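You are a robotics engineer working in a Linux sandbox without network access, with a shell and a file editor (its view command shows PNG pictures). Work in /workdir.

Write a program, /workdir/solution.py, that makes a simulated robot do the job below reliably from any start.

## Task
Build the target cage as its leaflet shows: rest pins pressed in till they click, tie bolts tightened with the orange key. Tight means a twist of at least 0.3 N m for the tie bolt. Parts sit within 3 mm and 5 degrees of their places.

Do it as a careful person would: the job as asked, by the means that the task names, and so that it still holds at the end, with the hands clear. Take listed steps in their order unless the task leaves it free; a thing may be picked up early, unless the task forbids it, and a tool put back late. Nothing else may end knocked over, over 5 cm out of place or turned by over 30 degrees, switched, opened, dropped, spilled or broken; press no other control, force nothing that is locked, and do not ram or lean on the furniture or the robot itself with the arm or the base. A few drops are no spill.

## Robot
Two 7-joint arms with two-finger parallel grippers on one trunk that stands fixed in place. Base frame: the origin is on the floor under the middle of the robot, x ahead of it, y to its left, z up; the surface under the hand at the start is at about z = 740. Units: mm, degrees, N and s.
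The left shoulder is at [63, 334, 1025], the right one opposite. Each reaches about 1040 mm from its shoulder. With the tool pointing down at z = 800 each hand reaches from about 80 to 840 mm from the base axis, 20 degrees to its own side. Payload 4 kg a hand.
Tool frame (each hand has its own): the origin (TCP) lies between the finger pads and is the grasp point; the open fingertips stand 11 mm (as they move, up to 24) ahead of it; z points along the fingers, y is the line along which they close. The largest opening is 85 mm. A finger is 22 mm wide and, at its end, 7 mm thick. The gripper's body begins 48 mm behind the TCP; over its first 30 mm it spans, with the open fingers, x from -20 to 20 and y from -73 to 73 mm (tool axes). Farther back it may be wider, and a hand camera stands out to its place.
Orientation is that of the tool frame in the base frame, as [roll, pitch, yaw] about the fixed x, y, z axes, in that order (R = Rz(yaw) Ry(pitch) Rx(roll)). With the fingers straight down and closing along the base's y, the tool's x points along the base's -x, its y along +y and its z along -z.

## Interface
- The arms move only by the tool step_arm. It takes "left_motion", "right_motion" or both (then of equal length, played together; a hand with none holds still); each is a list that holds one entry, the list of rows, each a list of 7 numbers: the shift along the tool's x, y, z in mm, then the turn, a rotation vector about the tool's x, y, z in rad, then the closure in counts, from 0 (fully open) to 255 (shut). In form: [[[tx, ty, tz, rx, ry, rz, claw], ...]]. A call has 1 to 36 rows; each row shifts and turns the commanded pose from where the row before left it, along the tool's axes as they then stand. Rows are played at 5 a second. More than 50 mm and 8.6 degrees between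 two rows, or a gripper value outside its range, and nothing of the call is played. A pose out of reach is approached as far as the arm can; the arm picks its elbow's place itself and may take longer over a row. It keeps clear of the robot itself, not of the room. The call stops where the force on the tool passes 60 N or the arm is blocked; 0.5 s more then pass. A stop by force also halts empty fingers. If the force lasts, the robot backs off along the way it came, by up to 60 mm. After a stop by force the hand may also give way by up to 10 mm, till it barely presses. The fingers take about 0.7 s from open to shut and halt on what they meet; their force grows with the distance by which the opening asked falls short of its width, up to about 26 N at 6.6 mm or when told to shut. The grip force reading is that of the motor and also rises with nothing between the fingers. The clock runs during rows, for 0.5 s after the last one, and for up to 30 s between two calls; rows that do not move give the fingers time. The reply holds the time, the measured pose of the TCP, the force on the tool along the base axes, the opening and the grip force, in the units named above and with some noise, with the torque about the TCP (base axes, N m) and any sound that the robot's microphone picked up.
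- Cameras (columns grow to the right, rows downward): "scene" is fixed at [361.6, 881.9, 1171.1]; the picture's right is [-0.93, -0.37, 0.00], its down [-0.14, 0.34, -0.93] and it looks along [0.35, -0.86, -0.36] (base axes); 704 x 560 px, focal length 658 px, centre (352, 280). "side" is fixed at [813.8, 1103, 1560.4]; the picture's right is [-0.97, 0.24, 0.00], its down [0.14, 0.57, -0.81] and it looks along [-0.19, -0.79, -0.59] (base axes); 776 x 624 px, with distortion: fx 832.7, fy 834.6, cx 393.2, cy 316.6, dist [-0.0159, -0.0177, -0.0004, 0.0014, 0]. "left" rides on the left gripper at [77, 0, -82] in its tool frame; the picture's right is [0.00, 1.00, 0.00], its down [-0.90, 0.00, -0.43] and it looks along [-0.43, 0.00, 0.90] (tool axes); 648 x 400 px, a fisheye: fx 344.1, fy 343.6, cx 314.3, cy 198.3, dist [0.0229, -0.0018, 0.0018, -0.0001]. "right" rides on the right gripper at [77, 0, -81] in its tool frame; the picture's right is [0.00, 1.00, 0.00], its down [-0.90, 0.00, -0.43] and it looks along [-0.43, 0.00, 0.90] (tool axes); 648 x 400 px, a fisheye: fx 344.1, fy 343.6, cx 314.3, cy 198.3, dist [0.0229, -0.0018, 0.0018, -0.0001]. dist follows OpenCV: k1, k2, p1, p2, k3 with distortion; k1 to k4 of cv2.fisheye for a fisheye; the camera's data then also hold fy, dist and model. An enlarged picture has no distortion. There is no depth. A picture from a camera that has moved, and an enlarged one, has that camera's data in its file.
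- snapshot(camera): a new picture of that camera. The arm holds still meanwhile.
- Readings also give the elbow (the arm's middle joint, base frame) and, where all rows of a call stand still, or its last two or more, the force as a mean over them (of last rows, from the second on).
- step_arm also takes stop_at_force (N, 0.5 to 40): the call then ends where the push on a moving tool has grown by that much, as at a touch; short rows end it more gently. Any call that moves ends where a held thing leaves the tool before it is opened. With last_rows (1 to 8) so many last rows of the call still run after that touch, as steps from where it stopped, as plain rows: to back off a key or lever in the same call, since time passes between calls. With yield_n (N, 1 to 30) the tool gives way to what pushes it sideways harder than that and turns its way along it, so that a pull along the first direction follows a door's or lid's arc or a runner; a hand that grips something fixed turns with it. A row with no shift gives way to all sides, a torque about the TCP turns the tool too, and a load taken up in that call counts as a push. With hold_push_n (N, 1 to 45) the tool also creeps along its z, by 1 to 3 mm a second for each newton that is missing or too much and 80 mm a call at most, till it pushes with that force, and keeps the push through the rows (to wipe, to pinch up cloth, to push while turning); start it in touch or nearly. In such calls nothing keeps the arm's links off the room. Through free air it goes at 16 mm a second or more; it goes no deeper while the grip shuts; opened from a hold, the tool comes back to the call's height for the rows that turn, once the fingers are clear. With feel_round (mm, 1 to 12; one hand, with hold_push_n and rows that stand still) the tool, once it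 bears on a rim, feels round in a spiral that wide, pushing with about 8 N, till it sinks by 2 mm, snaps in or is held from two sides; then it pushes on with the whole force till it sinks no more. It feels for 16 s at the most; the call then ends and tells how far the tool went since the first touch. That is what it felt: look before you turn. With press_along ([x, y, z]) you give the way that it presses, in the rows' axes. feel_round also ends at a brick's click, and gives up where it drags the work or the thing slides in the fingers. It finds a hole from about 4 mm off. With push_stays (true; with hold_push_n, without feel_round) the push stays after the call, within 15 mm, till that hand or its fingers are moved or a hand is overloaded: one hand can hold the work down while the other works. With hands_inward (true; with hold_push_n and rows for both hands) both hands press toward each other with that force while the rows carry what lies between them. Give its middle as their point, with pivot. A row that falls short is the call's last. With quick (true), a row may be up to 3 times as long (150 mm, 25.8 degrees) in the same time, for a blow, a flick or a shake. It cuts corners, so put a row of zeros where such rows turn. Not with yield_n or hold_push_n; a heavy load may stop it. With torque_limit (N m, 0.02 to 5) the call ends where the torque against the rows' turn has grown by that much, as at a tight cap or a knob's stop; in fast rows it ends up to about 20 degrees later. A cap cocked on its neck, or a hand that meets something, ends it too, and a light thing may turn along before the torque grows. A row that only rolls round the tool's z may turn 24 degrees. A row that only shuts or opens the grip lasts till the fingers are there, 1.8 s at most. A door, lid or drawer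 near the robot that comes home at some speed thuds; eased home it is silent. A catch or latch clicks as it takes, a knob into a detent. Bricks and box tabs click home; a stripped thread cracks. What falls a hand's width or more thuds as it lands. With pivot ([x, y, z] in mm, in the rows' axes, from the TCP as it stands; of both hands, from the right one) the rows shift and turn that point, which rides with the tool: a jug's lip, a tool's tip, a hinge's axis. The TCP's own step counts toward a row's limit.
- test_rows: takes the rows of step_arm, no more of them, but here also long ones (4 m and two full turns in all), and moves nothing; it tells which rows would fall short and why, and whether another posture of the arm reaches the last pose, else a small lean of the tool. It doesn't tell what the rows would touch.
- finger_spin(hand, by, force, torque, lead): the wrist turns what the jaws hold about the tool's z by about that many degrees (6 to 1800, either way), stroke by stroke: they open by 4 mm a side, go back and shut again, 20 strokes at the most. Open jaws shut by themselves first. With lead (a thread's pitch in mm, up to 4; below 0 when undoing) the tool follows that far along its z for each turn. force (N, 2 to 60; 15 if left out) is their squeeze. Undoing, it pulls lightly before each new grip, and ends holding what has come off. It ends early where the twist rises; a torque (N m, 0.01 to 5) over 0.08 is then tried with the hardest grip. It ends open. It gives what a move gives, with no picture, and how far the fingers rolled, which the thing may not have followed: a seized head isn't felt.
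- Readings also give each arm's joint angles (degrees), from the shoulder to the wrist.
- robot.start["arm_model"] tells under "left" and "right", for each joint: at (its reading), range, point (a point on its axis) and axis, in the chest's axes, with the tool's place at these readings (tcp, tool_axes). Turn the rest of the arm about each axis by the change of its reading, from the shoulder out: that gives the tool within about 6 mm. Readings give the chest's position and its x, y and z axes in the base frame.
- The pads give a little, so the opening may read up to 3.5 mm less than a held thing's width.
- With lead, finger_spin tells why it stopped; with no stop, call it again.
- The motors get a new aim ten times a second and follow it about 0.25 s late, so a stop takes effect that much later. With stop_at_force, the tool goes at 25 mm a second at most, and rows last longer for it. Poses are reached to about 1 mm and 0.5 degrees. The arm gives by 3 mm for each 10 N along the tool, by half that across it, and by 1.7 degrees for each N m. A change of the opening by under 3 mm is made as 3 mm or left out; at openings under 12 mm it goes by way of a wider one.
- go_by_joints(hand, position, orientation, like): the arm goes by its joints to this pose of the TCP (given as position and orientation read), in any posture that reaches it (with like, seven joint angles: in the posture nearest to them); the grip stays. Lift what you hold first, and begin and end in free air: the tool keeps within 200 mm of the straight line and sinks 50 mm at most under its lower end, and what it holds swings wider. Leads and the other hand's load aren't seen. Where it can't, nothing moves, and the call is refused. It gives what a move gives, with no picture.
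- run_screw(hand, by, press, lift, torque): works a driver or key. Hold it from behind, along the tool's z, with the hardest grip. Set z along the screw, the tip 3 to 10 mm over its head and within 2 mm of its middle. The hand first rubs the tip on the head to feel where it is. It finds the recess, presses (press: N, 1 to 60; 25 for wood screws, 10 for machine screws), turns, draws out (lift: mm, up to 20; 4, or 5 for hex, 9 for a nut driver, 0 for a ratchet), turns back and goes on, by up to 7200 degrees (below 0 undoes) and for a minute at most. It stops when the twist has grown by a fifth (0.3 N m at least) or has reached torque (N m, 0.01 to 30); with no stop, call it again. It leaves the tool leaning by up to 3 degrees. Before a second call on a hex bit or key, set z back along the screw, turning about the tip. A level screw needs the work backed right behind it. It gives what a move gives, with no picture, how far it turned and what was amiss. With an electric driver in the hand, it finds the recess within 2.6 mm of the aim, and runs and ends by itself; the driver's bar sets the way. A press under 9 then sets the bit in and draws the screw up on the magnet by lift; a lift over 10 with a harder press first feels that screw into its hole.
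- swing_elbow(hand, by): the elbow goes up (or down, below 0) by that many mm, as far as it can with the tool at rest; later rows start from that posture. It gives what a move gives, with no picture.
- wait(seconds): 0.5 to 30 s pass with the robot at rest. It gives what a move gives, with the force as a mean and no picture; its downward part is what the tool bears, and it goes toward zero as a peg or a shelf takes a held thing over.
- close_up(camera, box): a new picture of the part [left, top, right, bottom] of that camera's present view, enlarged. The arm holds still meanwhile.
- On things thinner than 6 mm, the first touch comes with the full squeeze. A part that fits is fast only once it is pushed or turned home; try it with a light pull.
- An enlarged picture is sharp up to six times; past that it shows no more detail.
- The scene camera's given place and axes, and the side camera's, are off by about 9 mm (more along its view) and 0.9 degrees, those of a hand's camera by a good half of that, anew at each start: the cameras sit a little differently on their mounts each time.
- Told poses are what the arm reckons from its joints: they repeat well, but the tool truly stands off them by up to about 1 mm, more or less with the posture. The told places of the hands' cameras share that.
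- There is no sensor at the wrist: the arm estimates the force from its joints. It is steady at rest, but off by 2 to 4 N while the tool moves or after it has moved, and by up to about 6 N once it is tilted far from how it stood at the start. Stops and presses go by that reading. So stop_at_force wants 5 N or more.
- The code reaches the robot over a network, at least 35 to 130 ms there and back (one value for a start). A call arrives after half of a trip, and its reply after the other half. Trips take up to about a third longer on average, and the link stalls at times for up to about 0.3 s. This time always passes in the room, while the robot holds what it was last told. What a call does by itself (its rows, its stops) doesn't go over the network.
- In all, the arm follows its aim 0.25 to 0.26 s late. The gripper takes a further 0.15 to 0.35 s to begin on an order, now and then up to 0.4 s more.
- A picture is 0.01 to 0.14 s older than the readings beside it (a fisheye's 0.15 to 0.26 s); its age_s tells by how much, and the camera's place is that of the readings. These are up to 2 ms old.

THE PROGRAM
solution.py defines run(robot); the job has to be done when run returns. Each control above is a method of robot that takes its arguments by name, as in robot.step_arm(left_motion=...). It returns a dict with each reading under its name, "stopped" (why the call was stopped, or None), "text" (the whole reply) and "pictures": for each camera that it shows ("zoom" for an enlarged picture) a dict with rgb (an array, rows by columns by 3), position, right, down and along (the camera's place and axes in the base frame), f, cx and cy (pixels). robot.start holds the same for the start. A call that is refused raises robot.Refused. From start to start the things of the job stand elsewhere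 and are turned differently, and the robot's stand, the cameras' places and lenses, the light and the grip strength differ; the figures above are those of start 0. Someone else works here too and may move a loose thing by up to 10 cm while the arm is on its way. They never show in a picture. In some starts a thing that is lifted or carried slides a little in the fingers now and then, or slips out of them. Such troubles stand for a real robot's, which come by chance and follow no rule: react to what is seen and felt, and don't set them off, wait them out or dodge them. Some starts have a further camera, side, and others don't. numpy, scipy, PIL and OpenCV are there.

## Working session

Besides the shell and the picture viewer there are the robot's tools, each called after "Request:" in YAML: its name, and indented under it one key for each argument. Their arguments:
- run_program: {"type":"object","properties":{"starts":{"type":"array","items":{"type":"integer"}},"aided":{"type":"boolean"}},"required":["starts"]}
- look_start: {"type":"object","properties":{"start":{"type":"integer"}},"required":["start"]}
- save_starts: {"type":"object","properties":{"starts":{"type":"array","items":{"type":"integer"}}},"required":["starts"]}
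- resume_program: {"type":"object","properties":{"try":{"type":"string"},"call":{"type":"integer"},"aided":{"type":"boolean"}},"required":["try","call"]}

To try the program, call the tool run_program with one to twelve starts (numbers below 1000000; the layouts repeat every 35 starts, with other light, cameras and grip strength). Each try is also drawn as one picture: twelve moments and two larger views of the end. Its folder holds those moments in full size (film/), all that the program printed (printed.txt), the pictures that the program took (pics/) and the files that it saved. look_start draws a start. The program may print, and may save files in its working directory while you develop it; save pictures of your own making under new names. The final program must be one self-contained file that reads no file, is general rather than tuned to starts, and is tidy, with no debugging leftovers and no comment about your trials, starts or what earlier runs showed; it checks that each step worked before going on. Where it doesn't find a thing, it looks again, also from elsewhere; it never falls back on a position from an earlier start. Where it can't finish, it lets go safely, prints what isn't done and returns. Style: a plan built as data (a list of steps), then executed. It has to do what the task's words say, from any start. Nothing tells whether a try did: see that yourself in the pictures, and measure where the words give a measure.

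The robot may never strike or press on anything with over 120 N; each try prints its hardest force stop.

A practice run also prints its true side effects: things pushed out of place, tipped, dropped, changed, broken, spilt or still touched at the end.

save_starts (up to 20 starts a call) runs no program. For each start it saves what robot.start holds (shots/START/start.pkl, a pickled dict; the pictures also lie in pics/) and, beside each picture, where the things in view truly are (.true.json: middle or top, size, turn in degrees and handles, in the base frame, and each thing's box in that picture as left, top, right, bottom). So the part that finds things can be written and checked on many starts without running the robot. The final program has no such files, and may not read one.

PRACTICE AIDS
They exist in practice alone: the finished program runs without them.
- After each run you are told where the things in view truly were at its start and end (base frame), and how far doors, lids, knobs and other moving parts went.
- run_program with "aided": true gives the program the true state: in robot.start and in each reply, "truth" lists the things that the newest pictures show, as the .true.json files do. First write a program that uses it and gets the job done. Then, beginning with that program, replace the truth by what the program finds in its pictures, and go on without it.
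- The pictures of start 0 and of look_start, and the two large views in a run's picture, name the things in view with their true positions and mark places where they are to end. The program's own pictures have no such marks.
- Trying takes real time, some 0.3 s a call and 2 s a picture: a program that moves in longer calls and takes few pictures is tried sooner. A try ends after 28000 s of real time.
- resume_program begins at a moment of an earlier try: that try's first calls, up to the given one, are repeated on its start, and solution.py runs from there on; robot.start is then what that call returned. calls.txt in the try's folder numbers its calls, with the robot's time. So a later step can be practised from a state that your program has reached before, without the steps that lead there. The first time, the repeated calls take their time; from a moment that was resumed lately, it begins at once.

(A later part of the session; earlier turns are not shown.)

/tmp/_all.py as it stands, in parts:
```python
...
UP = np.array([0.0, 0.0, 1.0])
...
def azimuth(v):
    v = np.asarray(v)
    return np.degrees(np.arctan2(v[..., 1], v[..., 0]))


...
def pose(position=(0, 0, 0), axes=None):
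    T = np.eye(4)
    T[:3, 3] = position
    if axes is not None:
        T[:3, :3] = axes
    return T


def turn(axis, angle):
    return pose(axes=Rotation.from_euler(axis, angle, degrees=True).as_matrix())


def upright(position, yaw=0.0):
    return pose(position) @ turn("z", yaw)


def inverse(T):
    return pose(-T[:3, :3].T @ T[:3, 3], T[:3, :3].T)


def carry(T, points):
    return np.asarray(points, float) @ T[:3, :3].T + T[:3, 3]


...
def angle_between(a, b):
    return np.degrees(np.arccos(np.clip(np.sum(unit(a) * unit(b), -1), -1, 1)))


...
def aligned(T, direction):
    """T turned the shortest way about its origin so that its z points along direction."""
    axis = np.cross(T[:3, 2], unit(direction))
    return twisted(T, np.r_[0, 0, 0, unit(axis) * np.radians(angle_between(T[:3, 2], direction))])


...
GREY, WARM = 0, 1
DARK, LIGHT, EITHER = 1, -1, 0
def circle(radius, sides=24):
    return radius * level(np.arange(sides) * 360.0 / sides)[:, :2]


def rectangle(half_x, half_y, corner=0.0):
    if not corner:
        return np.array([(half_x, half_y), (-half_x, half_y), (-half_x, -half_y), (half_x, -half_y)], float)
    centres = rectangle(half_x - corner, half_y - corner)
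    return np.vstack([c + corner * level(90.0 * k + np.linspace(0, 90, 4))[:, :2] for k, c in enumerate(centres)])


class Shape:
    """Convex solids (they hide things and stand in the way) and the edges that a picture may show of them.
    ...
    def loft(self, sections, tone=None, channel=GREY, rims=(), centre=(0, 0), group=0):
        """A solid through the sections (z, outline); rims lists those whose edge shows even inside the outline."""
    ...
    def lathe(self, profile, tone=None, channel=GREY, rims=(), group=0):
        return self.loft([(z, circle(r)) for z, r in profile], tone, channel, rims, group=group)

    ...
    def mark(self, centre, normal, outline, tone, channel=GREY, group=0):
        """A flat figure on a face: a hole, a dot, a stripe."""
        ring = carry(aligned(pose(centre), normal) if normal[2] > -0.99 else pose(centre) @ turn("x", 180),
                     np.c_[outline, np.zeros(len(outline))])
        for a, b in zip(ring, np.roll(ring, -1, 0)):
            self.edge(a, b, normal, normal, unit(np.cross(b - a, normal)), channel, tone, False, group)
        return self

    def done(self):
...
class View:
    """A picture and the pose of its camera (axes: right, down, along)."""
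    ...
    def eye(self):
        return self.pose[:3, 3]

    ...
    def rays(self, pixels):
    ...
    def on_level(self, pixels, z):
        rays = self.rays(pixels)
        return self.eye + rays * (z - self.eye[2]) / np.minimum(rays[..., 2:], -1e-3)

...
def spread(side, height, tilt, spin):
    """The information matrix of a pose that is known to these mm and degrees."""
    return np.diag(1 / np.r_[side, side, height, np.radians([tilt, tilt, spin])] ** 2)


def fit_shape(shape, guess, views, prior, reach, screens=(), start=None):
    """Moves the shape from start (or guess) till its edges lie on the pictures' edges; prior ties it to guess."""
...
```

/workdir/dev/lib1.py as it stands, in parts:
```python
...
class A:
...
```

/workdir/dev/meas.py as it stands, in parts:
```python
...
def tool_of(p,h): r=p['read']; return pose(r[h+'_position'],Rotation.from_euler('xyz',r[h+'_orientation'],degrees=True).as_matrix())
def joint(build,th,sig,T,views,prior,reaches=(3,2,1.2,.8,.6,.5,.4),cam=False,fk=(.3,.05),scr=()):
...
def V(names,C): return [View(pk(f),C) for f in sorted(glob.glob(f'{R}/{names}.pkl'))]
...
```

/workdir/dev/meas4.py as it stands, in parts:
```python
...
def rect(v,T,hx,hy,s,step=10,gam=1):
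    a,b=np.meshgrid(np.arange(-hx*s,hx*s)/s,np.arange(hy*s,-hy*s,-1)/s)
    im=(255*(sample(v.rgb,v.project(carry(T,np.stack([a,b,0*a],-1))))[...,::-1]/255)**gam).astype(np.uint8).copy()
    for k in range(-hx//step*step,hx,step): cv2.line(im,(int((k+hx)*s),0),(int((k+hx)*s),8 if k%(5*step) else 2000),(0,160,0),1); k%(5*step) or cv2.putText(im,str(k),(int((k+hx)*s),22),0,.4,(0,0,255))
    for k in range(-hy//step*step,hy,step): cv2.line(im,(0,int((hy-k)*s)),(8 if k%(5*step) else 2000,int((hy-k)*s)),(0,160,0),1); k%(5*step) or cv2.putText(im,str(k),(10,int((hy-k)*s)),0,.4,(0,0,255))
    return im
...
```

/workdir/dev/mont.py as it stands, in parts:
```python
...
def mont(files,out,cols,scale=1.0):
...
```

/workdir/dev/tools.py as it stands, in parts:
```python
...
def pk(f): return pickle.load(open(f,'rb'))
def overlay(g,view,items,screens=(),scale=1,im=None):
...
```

View /workdir/v/g.png

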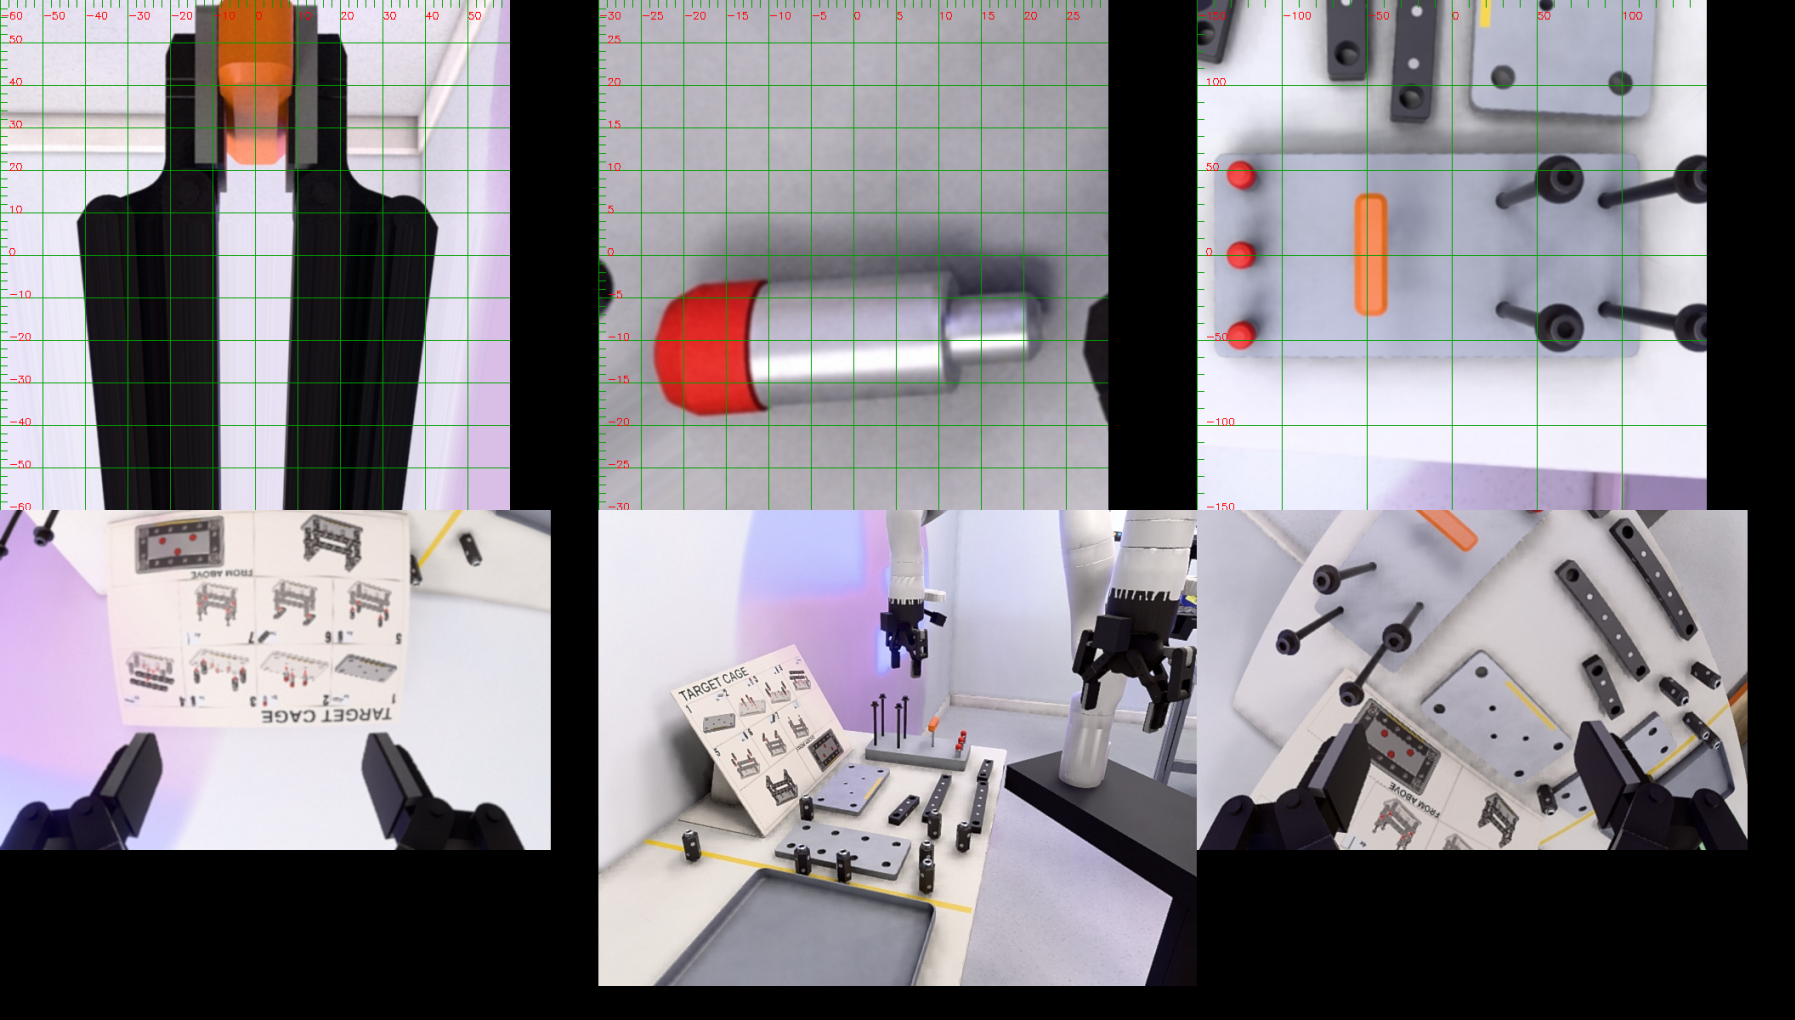

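```bash
cd /workdir/dev; cat > meas5.py <<'E'
from meas import *
import json
Cs=pk('C7.pkl'); ims=[]
p=pk('../runs/009_start7/keyside.pkl'); T=tool_of(p,'right'); v=View(p,Cs['l'])
def key(t):
    a=rectangle(30,8,5); b=rectangle(27.25,5.25,2.3)
    return Shape(1.513).loft([(-t['H'],b),(3.3-t['H'],a),(t['H']-3.3,a),(t['H'],b)],LIGHT,WARM).loft([(-t['L'],circle(t['r'],6)),(-t['H'],circle(t['r'],6))],EITHER,group=20).done()
K=T@pose((0,0,10))@turn('x',180)
q=v.rays(np.array([(970-778)/.6,(1084-778)/.6])); s=np.linalg.lstsq(np.c_[q,-K[:3,2]],K[:3,3]-v.eye,rcond=None)[0]; print('tip',s,T[:3,3])
for sp in(0,30):
    f=fit_shape(key(dict(H=10.5,L=-s[1],r=3.46)),K,[v],spread(1,1,.5,.5),2); print(f.support,f.pose[:3,3])
def pin(t):
    s=Shape(1.013).lathe([(-33,6.9),(-11,6.9)],EITHER).lathe([(-11,7.25),(-3.5,7.25),(-1,6.0),(0,3.5)],LIGHT,WARM,rims=(0,),group=20)
    return s.lathe([(t['z'],t['r']-t['c']),(t['z']+t['c'],t['r']),(-33,t['r'])],EITHER,group=30).done()
v=View(pk('../runs/007_start7/postC3.pkl'),Cs['l']); A=carry(upright((562,-70,760),-125),[(-23,-11.5,1),(22,-8,1)])
v2=View(pk('../runs/007_start7/postF3.pkl'),Cs['l'])
th,T,Ts,_=joint(pin,dict(z=-43.5,r=4,c=1),dict(z=1,r=.3,c=.3),aligned(pose(A[0]),A[0]-A[1]),[v,v2],spread(3,1,3,3),(3,2,1.2,.8,.6,.5,.4)); ims.append(overlay(v,[(pin(th),Ts[0])],scale=2)[250:750,:600])
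def rack(t):
    s=Shape(3.013).loft([(-30,rectangle(t['L'],t['W'],t['cr'])+(t['x'],0)),(0,rectangle(t['L'],t['W'],t['cr'])+(t['x'],0))],EITHER,rims=(1,))
    for h in((t['b1'],t['by']),(t['b2'],t['by'])): s.mark((*h,0),UP,circle(t['br']),DARK,group=90)
    return s.mark((0,0,0),UP,circle(t['kr']),DARK,group=91).mark((t['px'],0,0),UP,circle(t['pr']),DARK,group=91).done()
vs=V('rack?',Cs['r'])+[View(pk(f'../runs/009_start7/{n}.pkl'),Cs['r']) for n in('b1C','kA','kD')]+[View(pk('../runs/009_start7/keyside.pkl'),Cs['l'])]
t=dict(L=125,W=60,cr=8,x=35,b1=80,b2=140,by=32,br=4.7,kr=4.2,px=-70,pr=4.5)
th,T,Ts,_=joint(rack,t,{k:1 for k in t},upright((454.9,-231.1,769.5),3.85),vs,spread(1,2,.05,1),(3,2,1.2,.8,.6)); ims.append(overlay(vs[4],[(rack(th),Ts[4])]))
p=pk('../runs/004_start0/leaf.pkl'); v=View(p); ims.append(cv2.resize(p['rgb'][:300,100:520,::-1],None,fx=2,fy=2))
s=pk('../shots/0/start.pkl'); ims.append(cv2.resize(s['pictures']['scene']['rgb'][130:450,:400,::-1],None,fx=2,fy=2))
mont(ims,'../v/g.png',2)
E
python meas5.py
```

```text
tip [326.58 -86.28] [ 449.7  -98.6 1010.2]
0.7211538461538461 [450.08 -98.38 999.59]
0.7211538461538461 [450.08 -98.38 999.59]
{'z': (-41.32, 0.17), 'r': (4.08, 0.1), 'c': (1.01, 0.3)}
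 pose [565.19 -46.41 761.86] -29.32 84.91 sup [0.95 0.83] eps rms [0.06 0.06 0.04] [0. 0. 0.]
{'L': (124.9, 0.1), 'W': (59.93, 0.05), 'cr': (5.48, 0.21), 'x': (34.75, 0.08), 'b1': (80.15, 0.1), 'b2': (140.21, 0.14), 'by': (32.27, 0.06), 'br': (4.75, 0.03), 'kr': (4.1, 0.04), 'px': (-70.14, 0.13), 'pr': (4.9, 0.08)}
 pose [ 455.34 -231.22  769.24] 3.85 0.13 sup [0.57 0.67 0.75 0.74 0.54 0.58 0.64 0.76] eps rms [0.28 0.36 0.19] [0.03 0.02 0.04]
```

View /workdir/v/g.png

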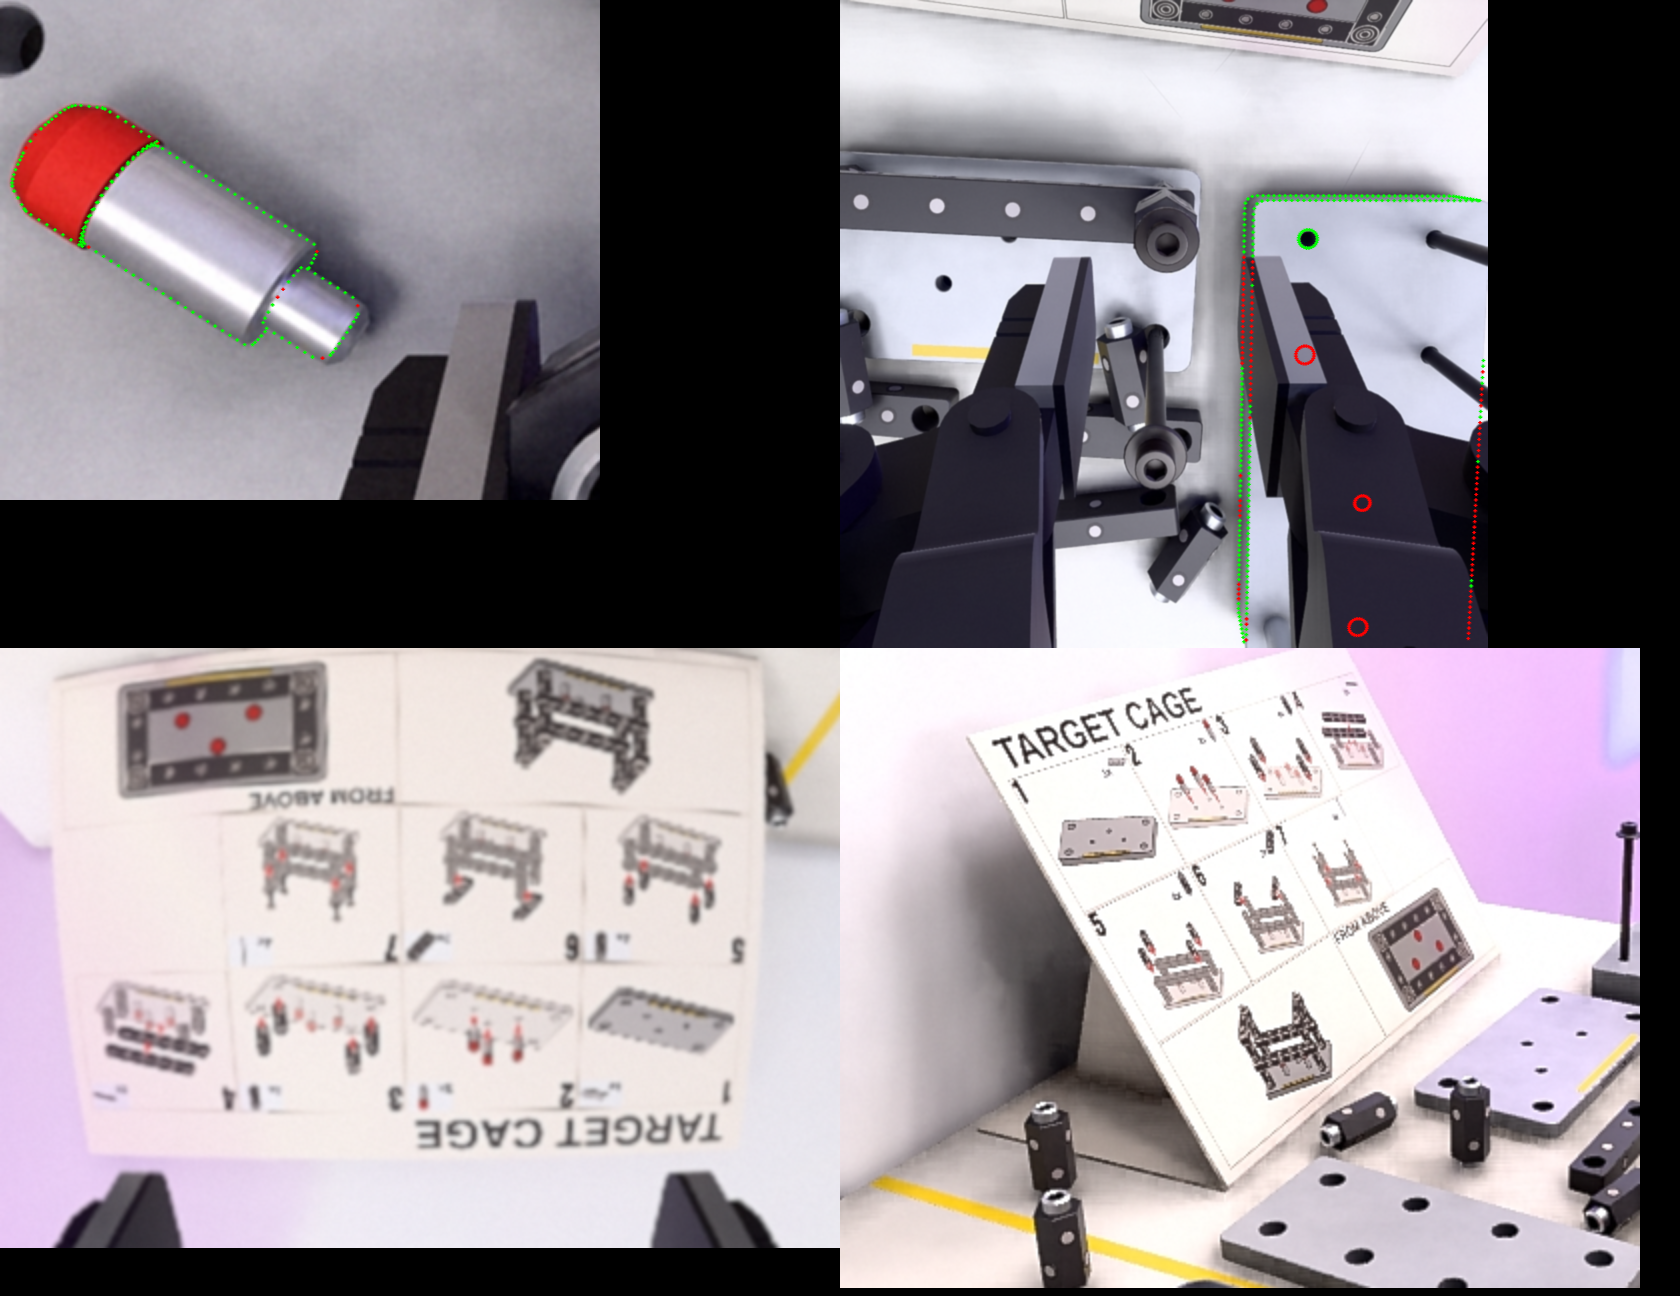

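```bash
cd /workdir/dev; cat > meas6.py <<'E'
from meas import *
def tri(vs,uvs):
    A=np.zeros((3,3));b=np.zeros(3)
    for v,uv in zip(vs,uvs):
        d=v.rays(np.array(uv,float)); M=np.eye(3)-np.outer(d,d); A+=M;b+=M@v.eye
    return np.linalg.solve(A,b)
v=View(pk('../runs/004_start0/leaf.pkl')); s=pk('../shots/0/start.pkl'); sc=View(s['pictures']['scene']); v3=View(pk('../runs/003_start0/leaf.pkl'))
P={}
for n,a,b in(('TL',(470,255),(64,175)),('BR',(126,16),(330,283.5)),('A',(191.5,36),(299.5,278.5)),('B',(226.5,32),(288,288)),('C',(209,49),(289,274))): P[n]=tri([v,sc],[a,b]); print(n,P[n])
P['BL']=sc.on_level(np.array([194,399.5]),743); print(P['BL'], np.linalg.norm(P['TL']-P['BL']),np.linalg.norm(P['BR']-P['BL']), angle_between(P['TL']-P['BL'],UP))
exec(open('meas4.py').read().split('\n',2)[2].split("p=pk(")[0])
ims=[]
for ln in(35,):
  for vv in(v,v3,sc):
    T=upright((*((P['BL']+P['BR'])/2)[:2],742),azimuth(P['BR']-P['BL']))@turn('x',90-ln)@pose((0,150,0)); ims.append(rect(vv,T,220,180,1.5))
ims.append(rect(View(pk('../runs/003_start0/leafz2.pkl')),T@pose((100,-100,0)),100,70,3.2))
mont(ims,'../v/g.png',2)
E
python meas6.py
```

```text
TL [ 933.49  326.46 1012.59]
BR [795.29 -91.52 749.96]
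A [808.46  -3.05 787.8 ]
B [808.92  36.61 786.05]
C [816.87  17.09 801.66]
[801.76 307.75 743.  ] 300.63310284204744 399.3770569622171 26.269112708601924
```

View /workdir/v/g.png

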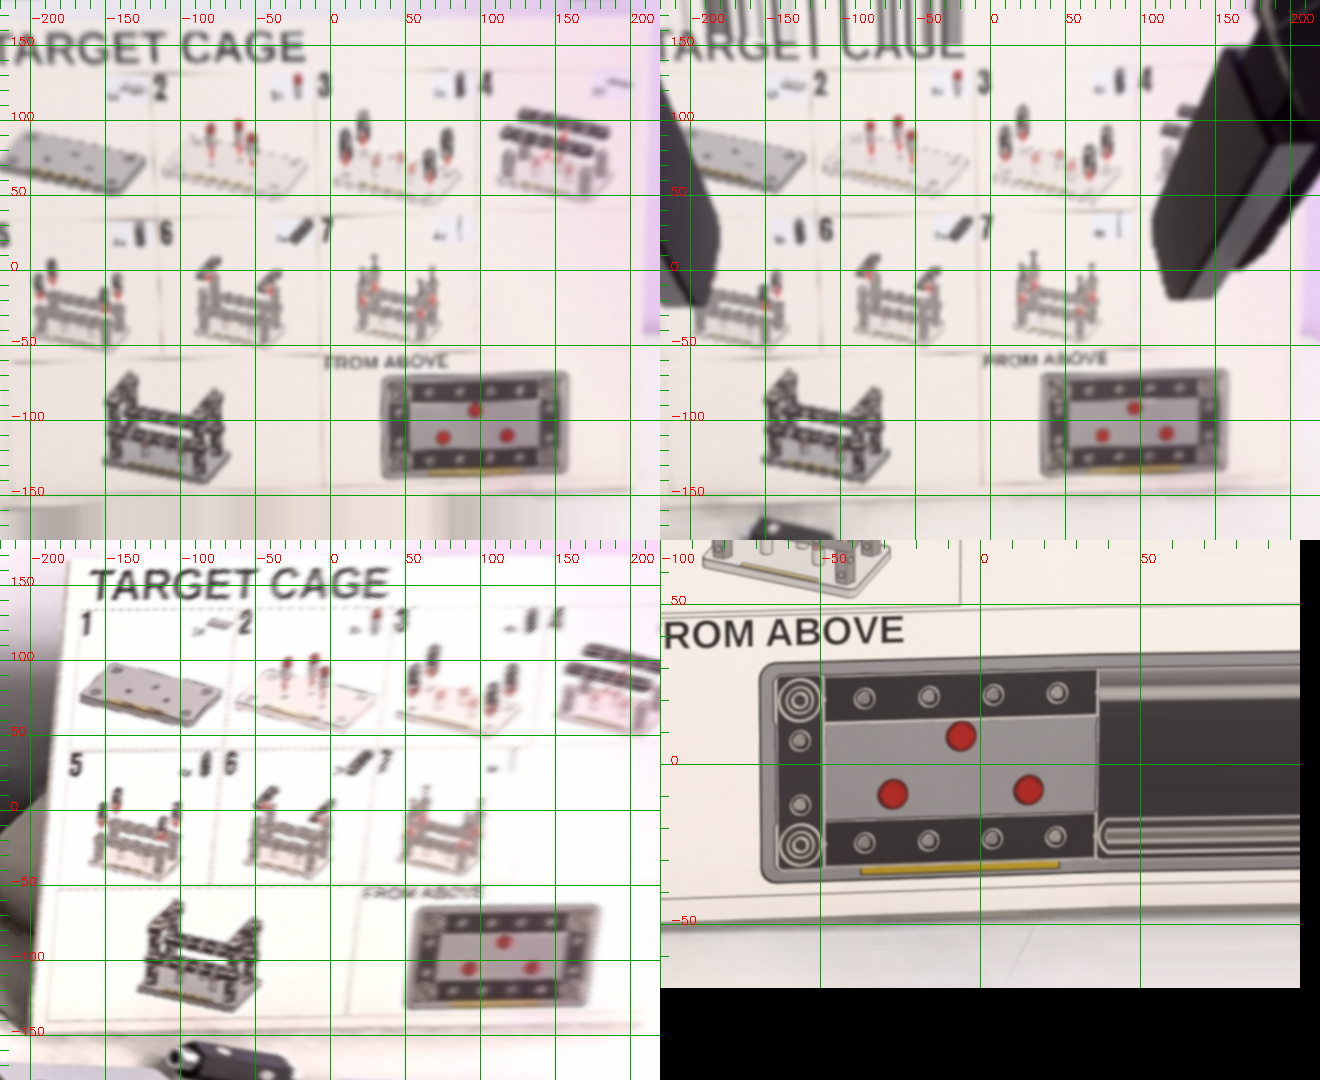

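```bash
cd /workdir/dev; python - <<'E'
s=open('meas6.py').read()
s=s[:s.index('ims=[]')]+'''
T=upright((797,108,742),-90)@turn('x',65)@pose((0,150,0))
ims=[rect(v,T,220,170,1.5),rect(View(pk('../runs/003_start0/leafz.pkl')),T@pose((0,-80,0)),220,170,1.5)]
mont(ims,'../v/g.png',2)
'''
open('meas6.py','w').write(s)
E
python meas6.py >/dev/null
```

```text
(no output)
```

View /workdir/v/g.png

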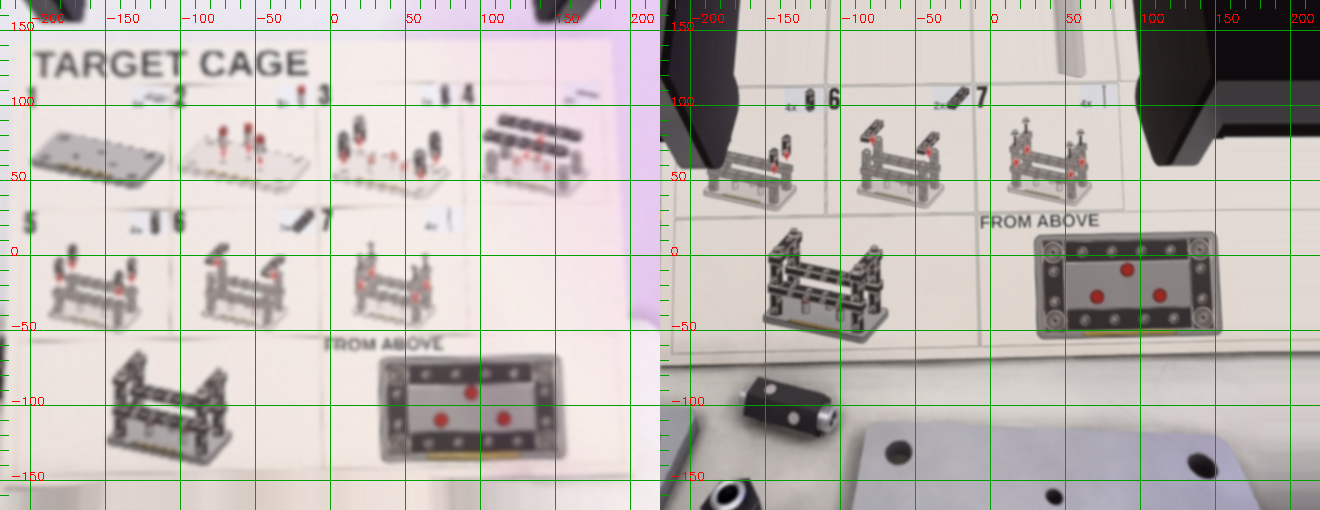

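```bash
cd /workdir/dev; python - <<'E'
from meas import *
exec(open('meas4.py').read().split('\n',2)[2].split("p=pk(")[0])
ims=[]
for n in(0,7,3):
    s=pk(f'../shots/{n}/start.pkl'); T=pose(s['left_position'],Rotation.from_euler('xyz',s['left_orientation'],degrees=True).as_matrix())
    c='side' if n==0 else 'scene'; v=View(s['pictures'][c]); print(carry(inverse(T),v.eye))
    ims.append(rect(v,T@turn('x',-90)@pose((0,130,0)),130,170,1.8,gam=.55))
mont(ims,'../v/g.png',3)
E
```

```text
[-330.44  702.86 -480.75]
[375.6  529.99 -63.73]
[ 288.2  521.2 -135.6]
```

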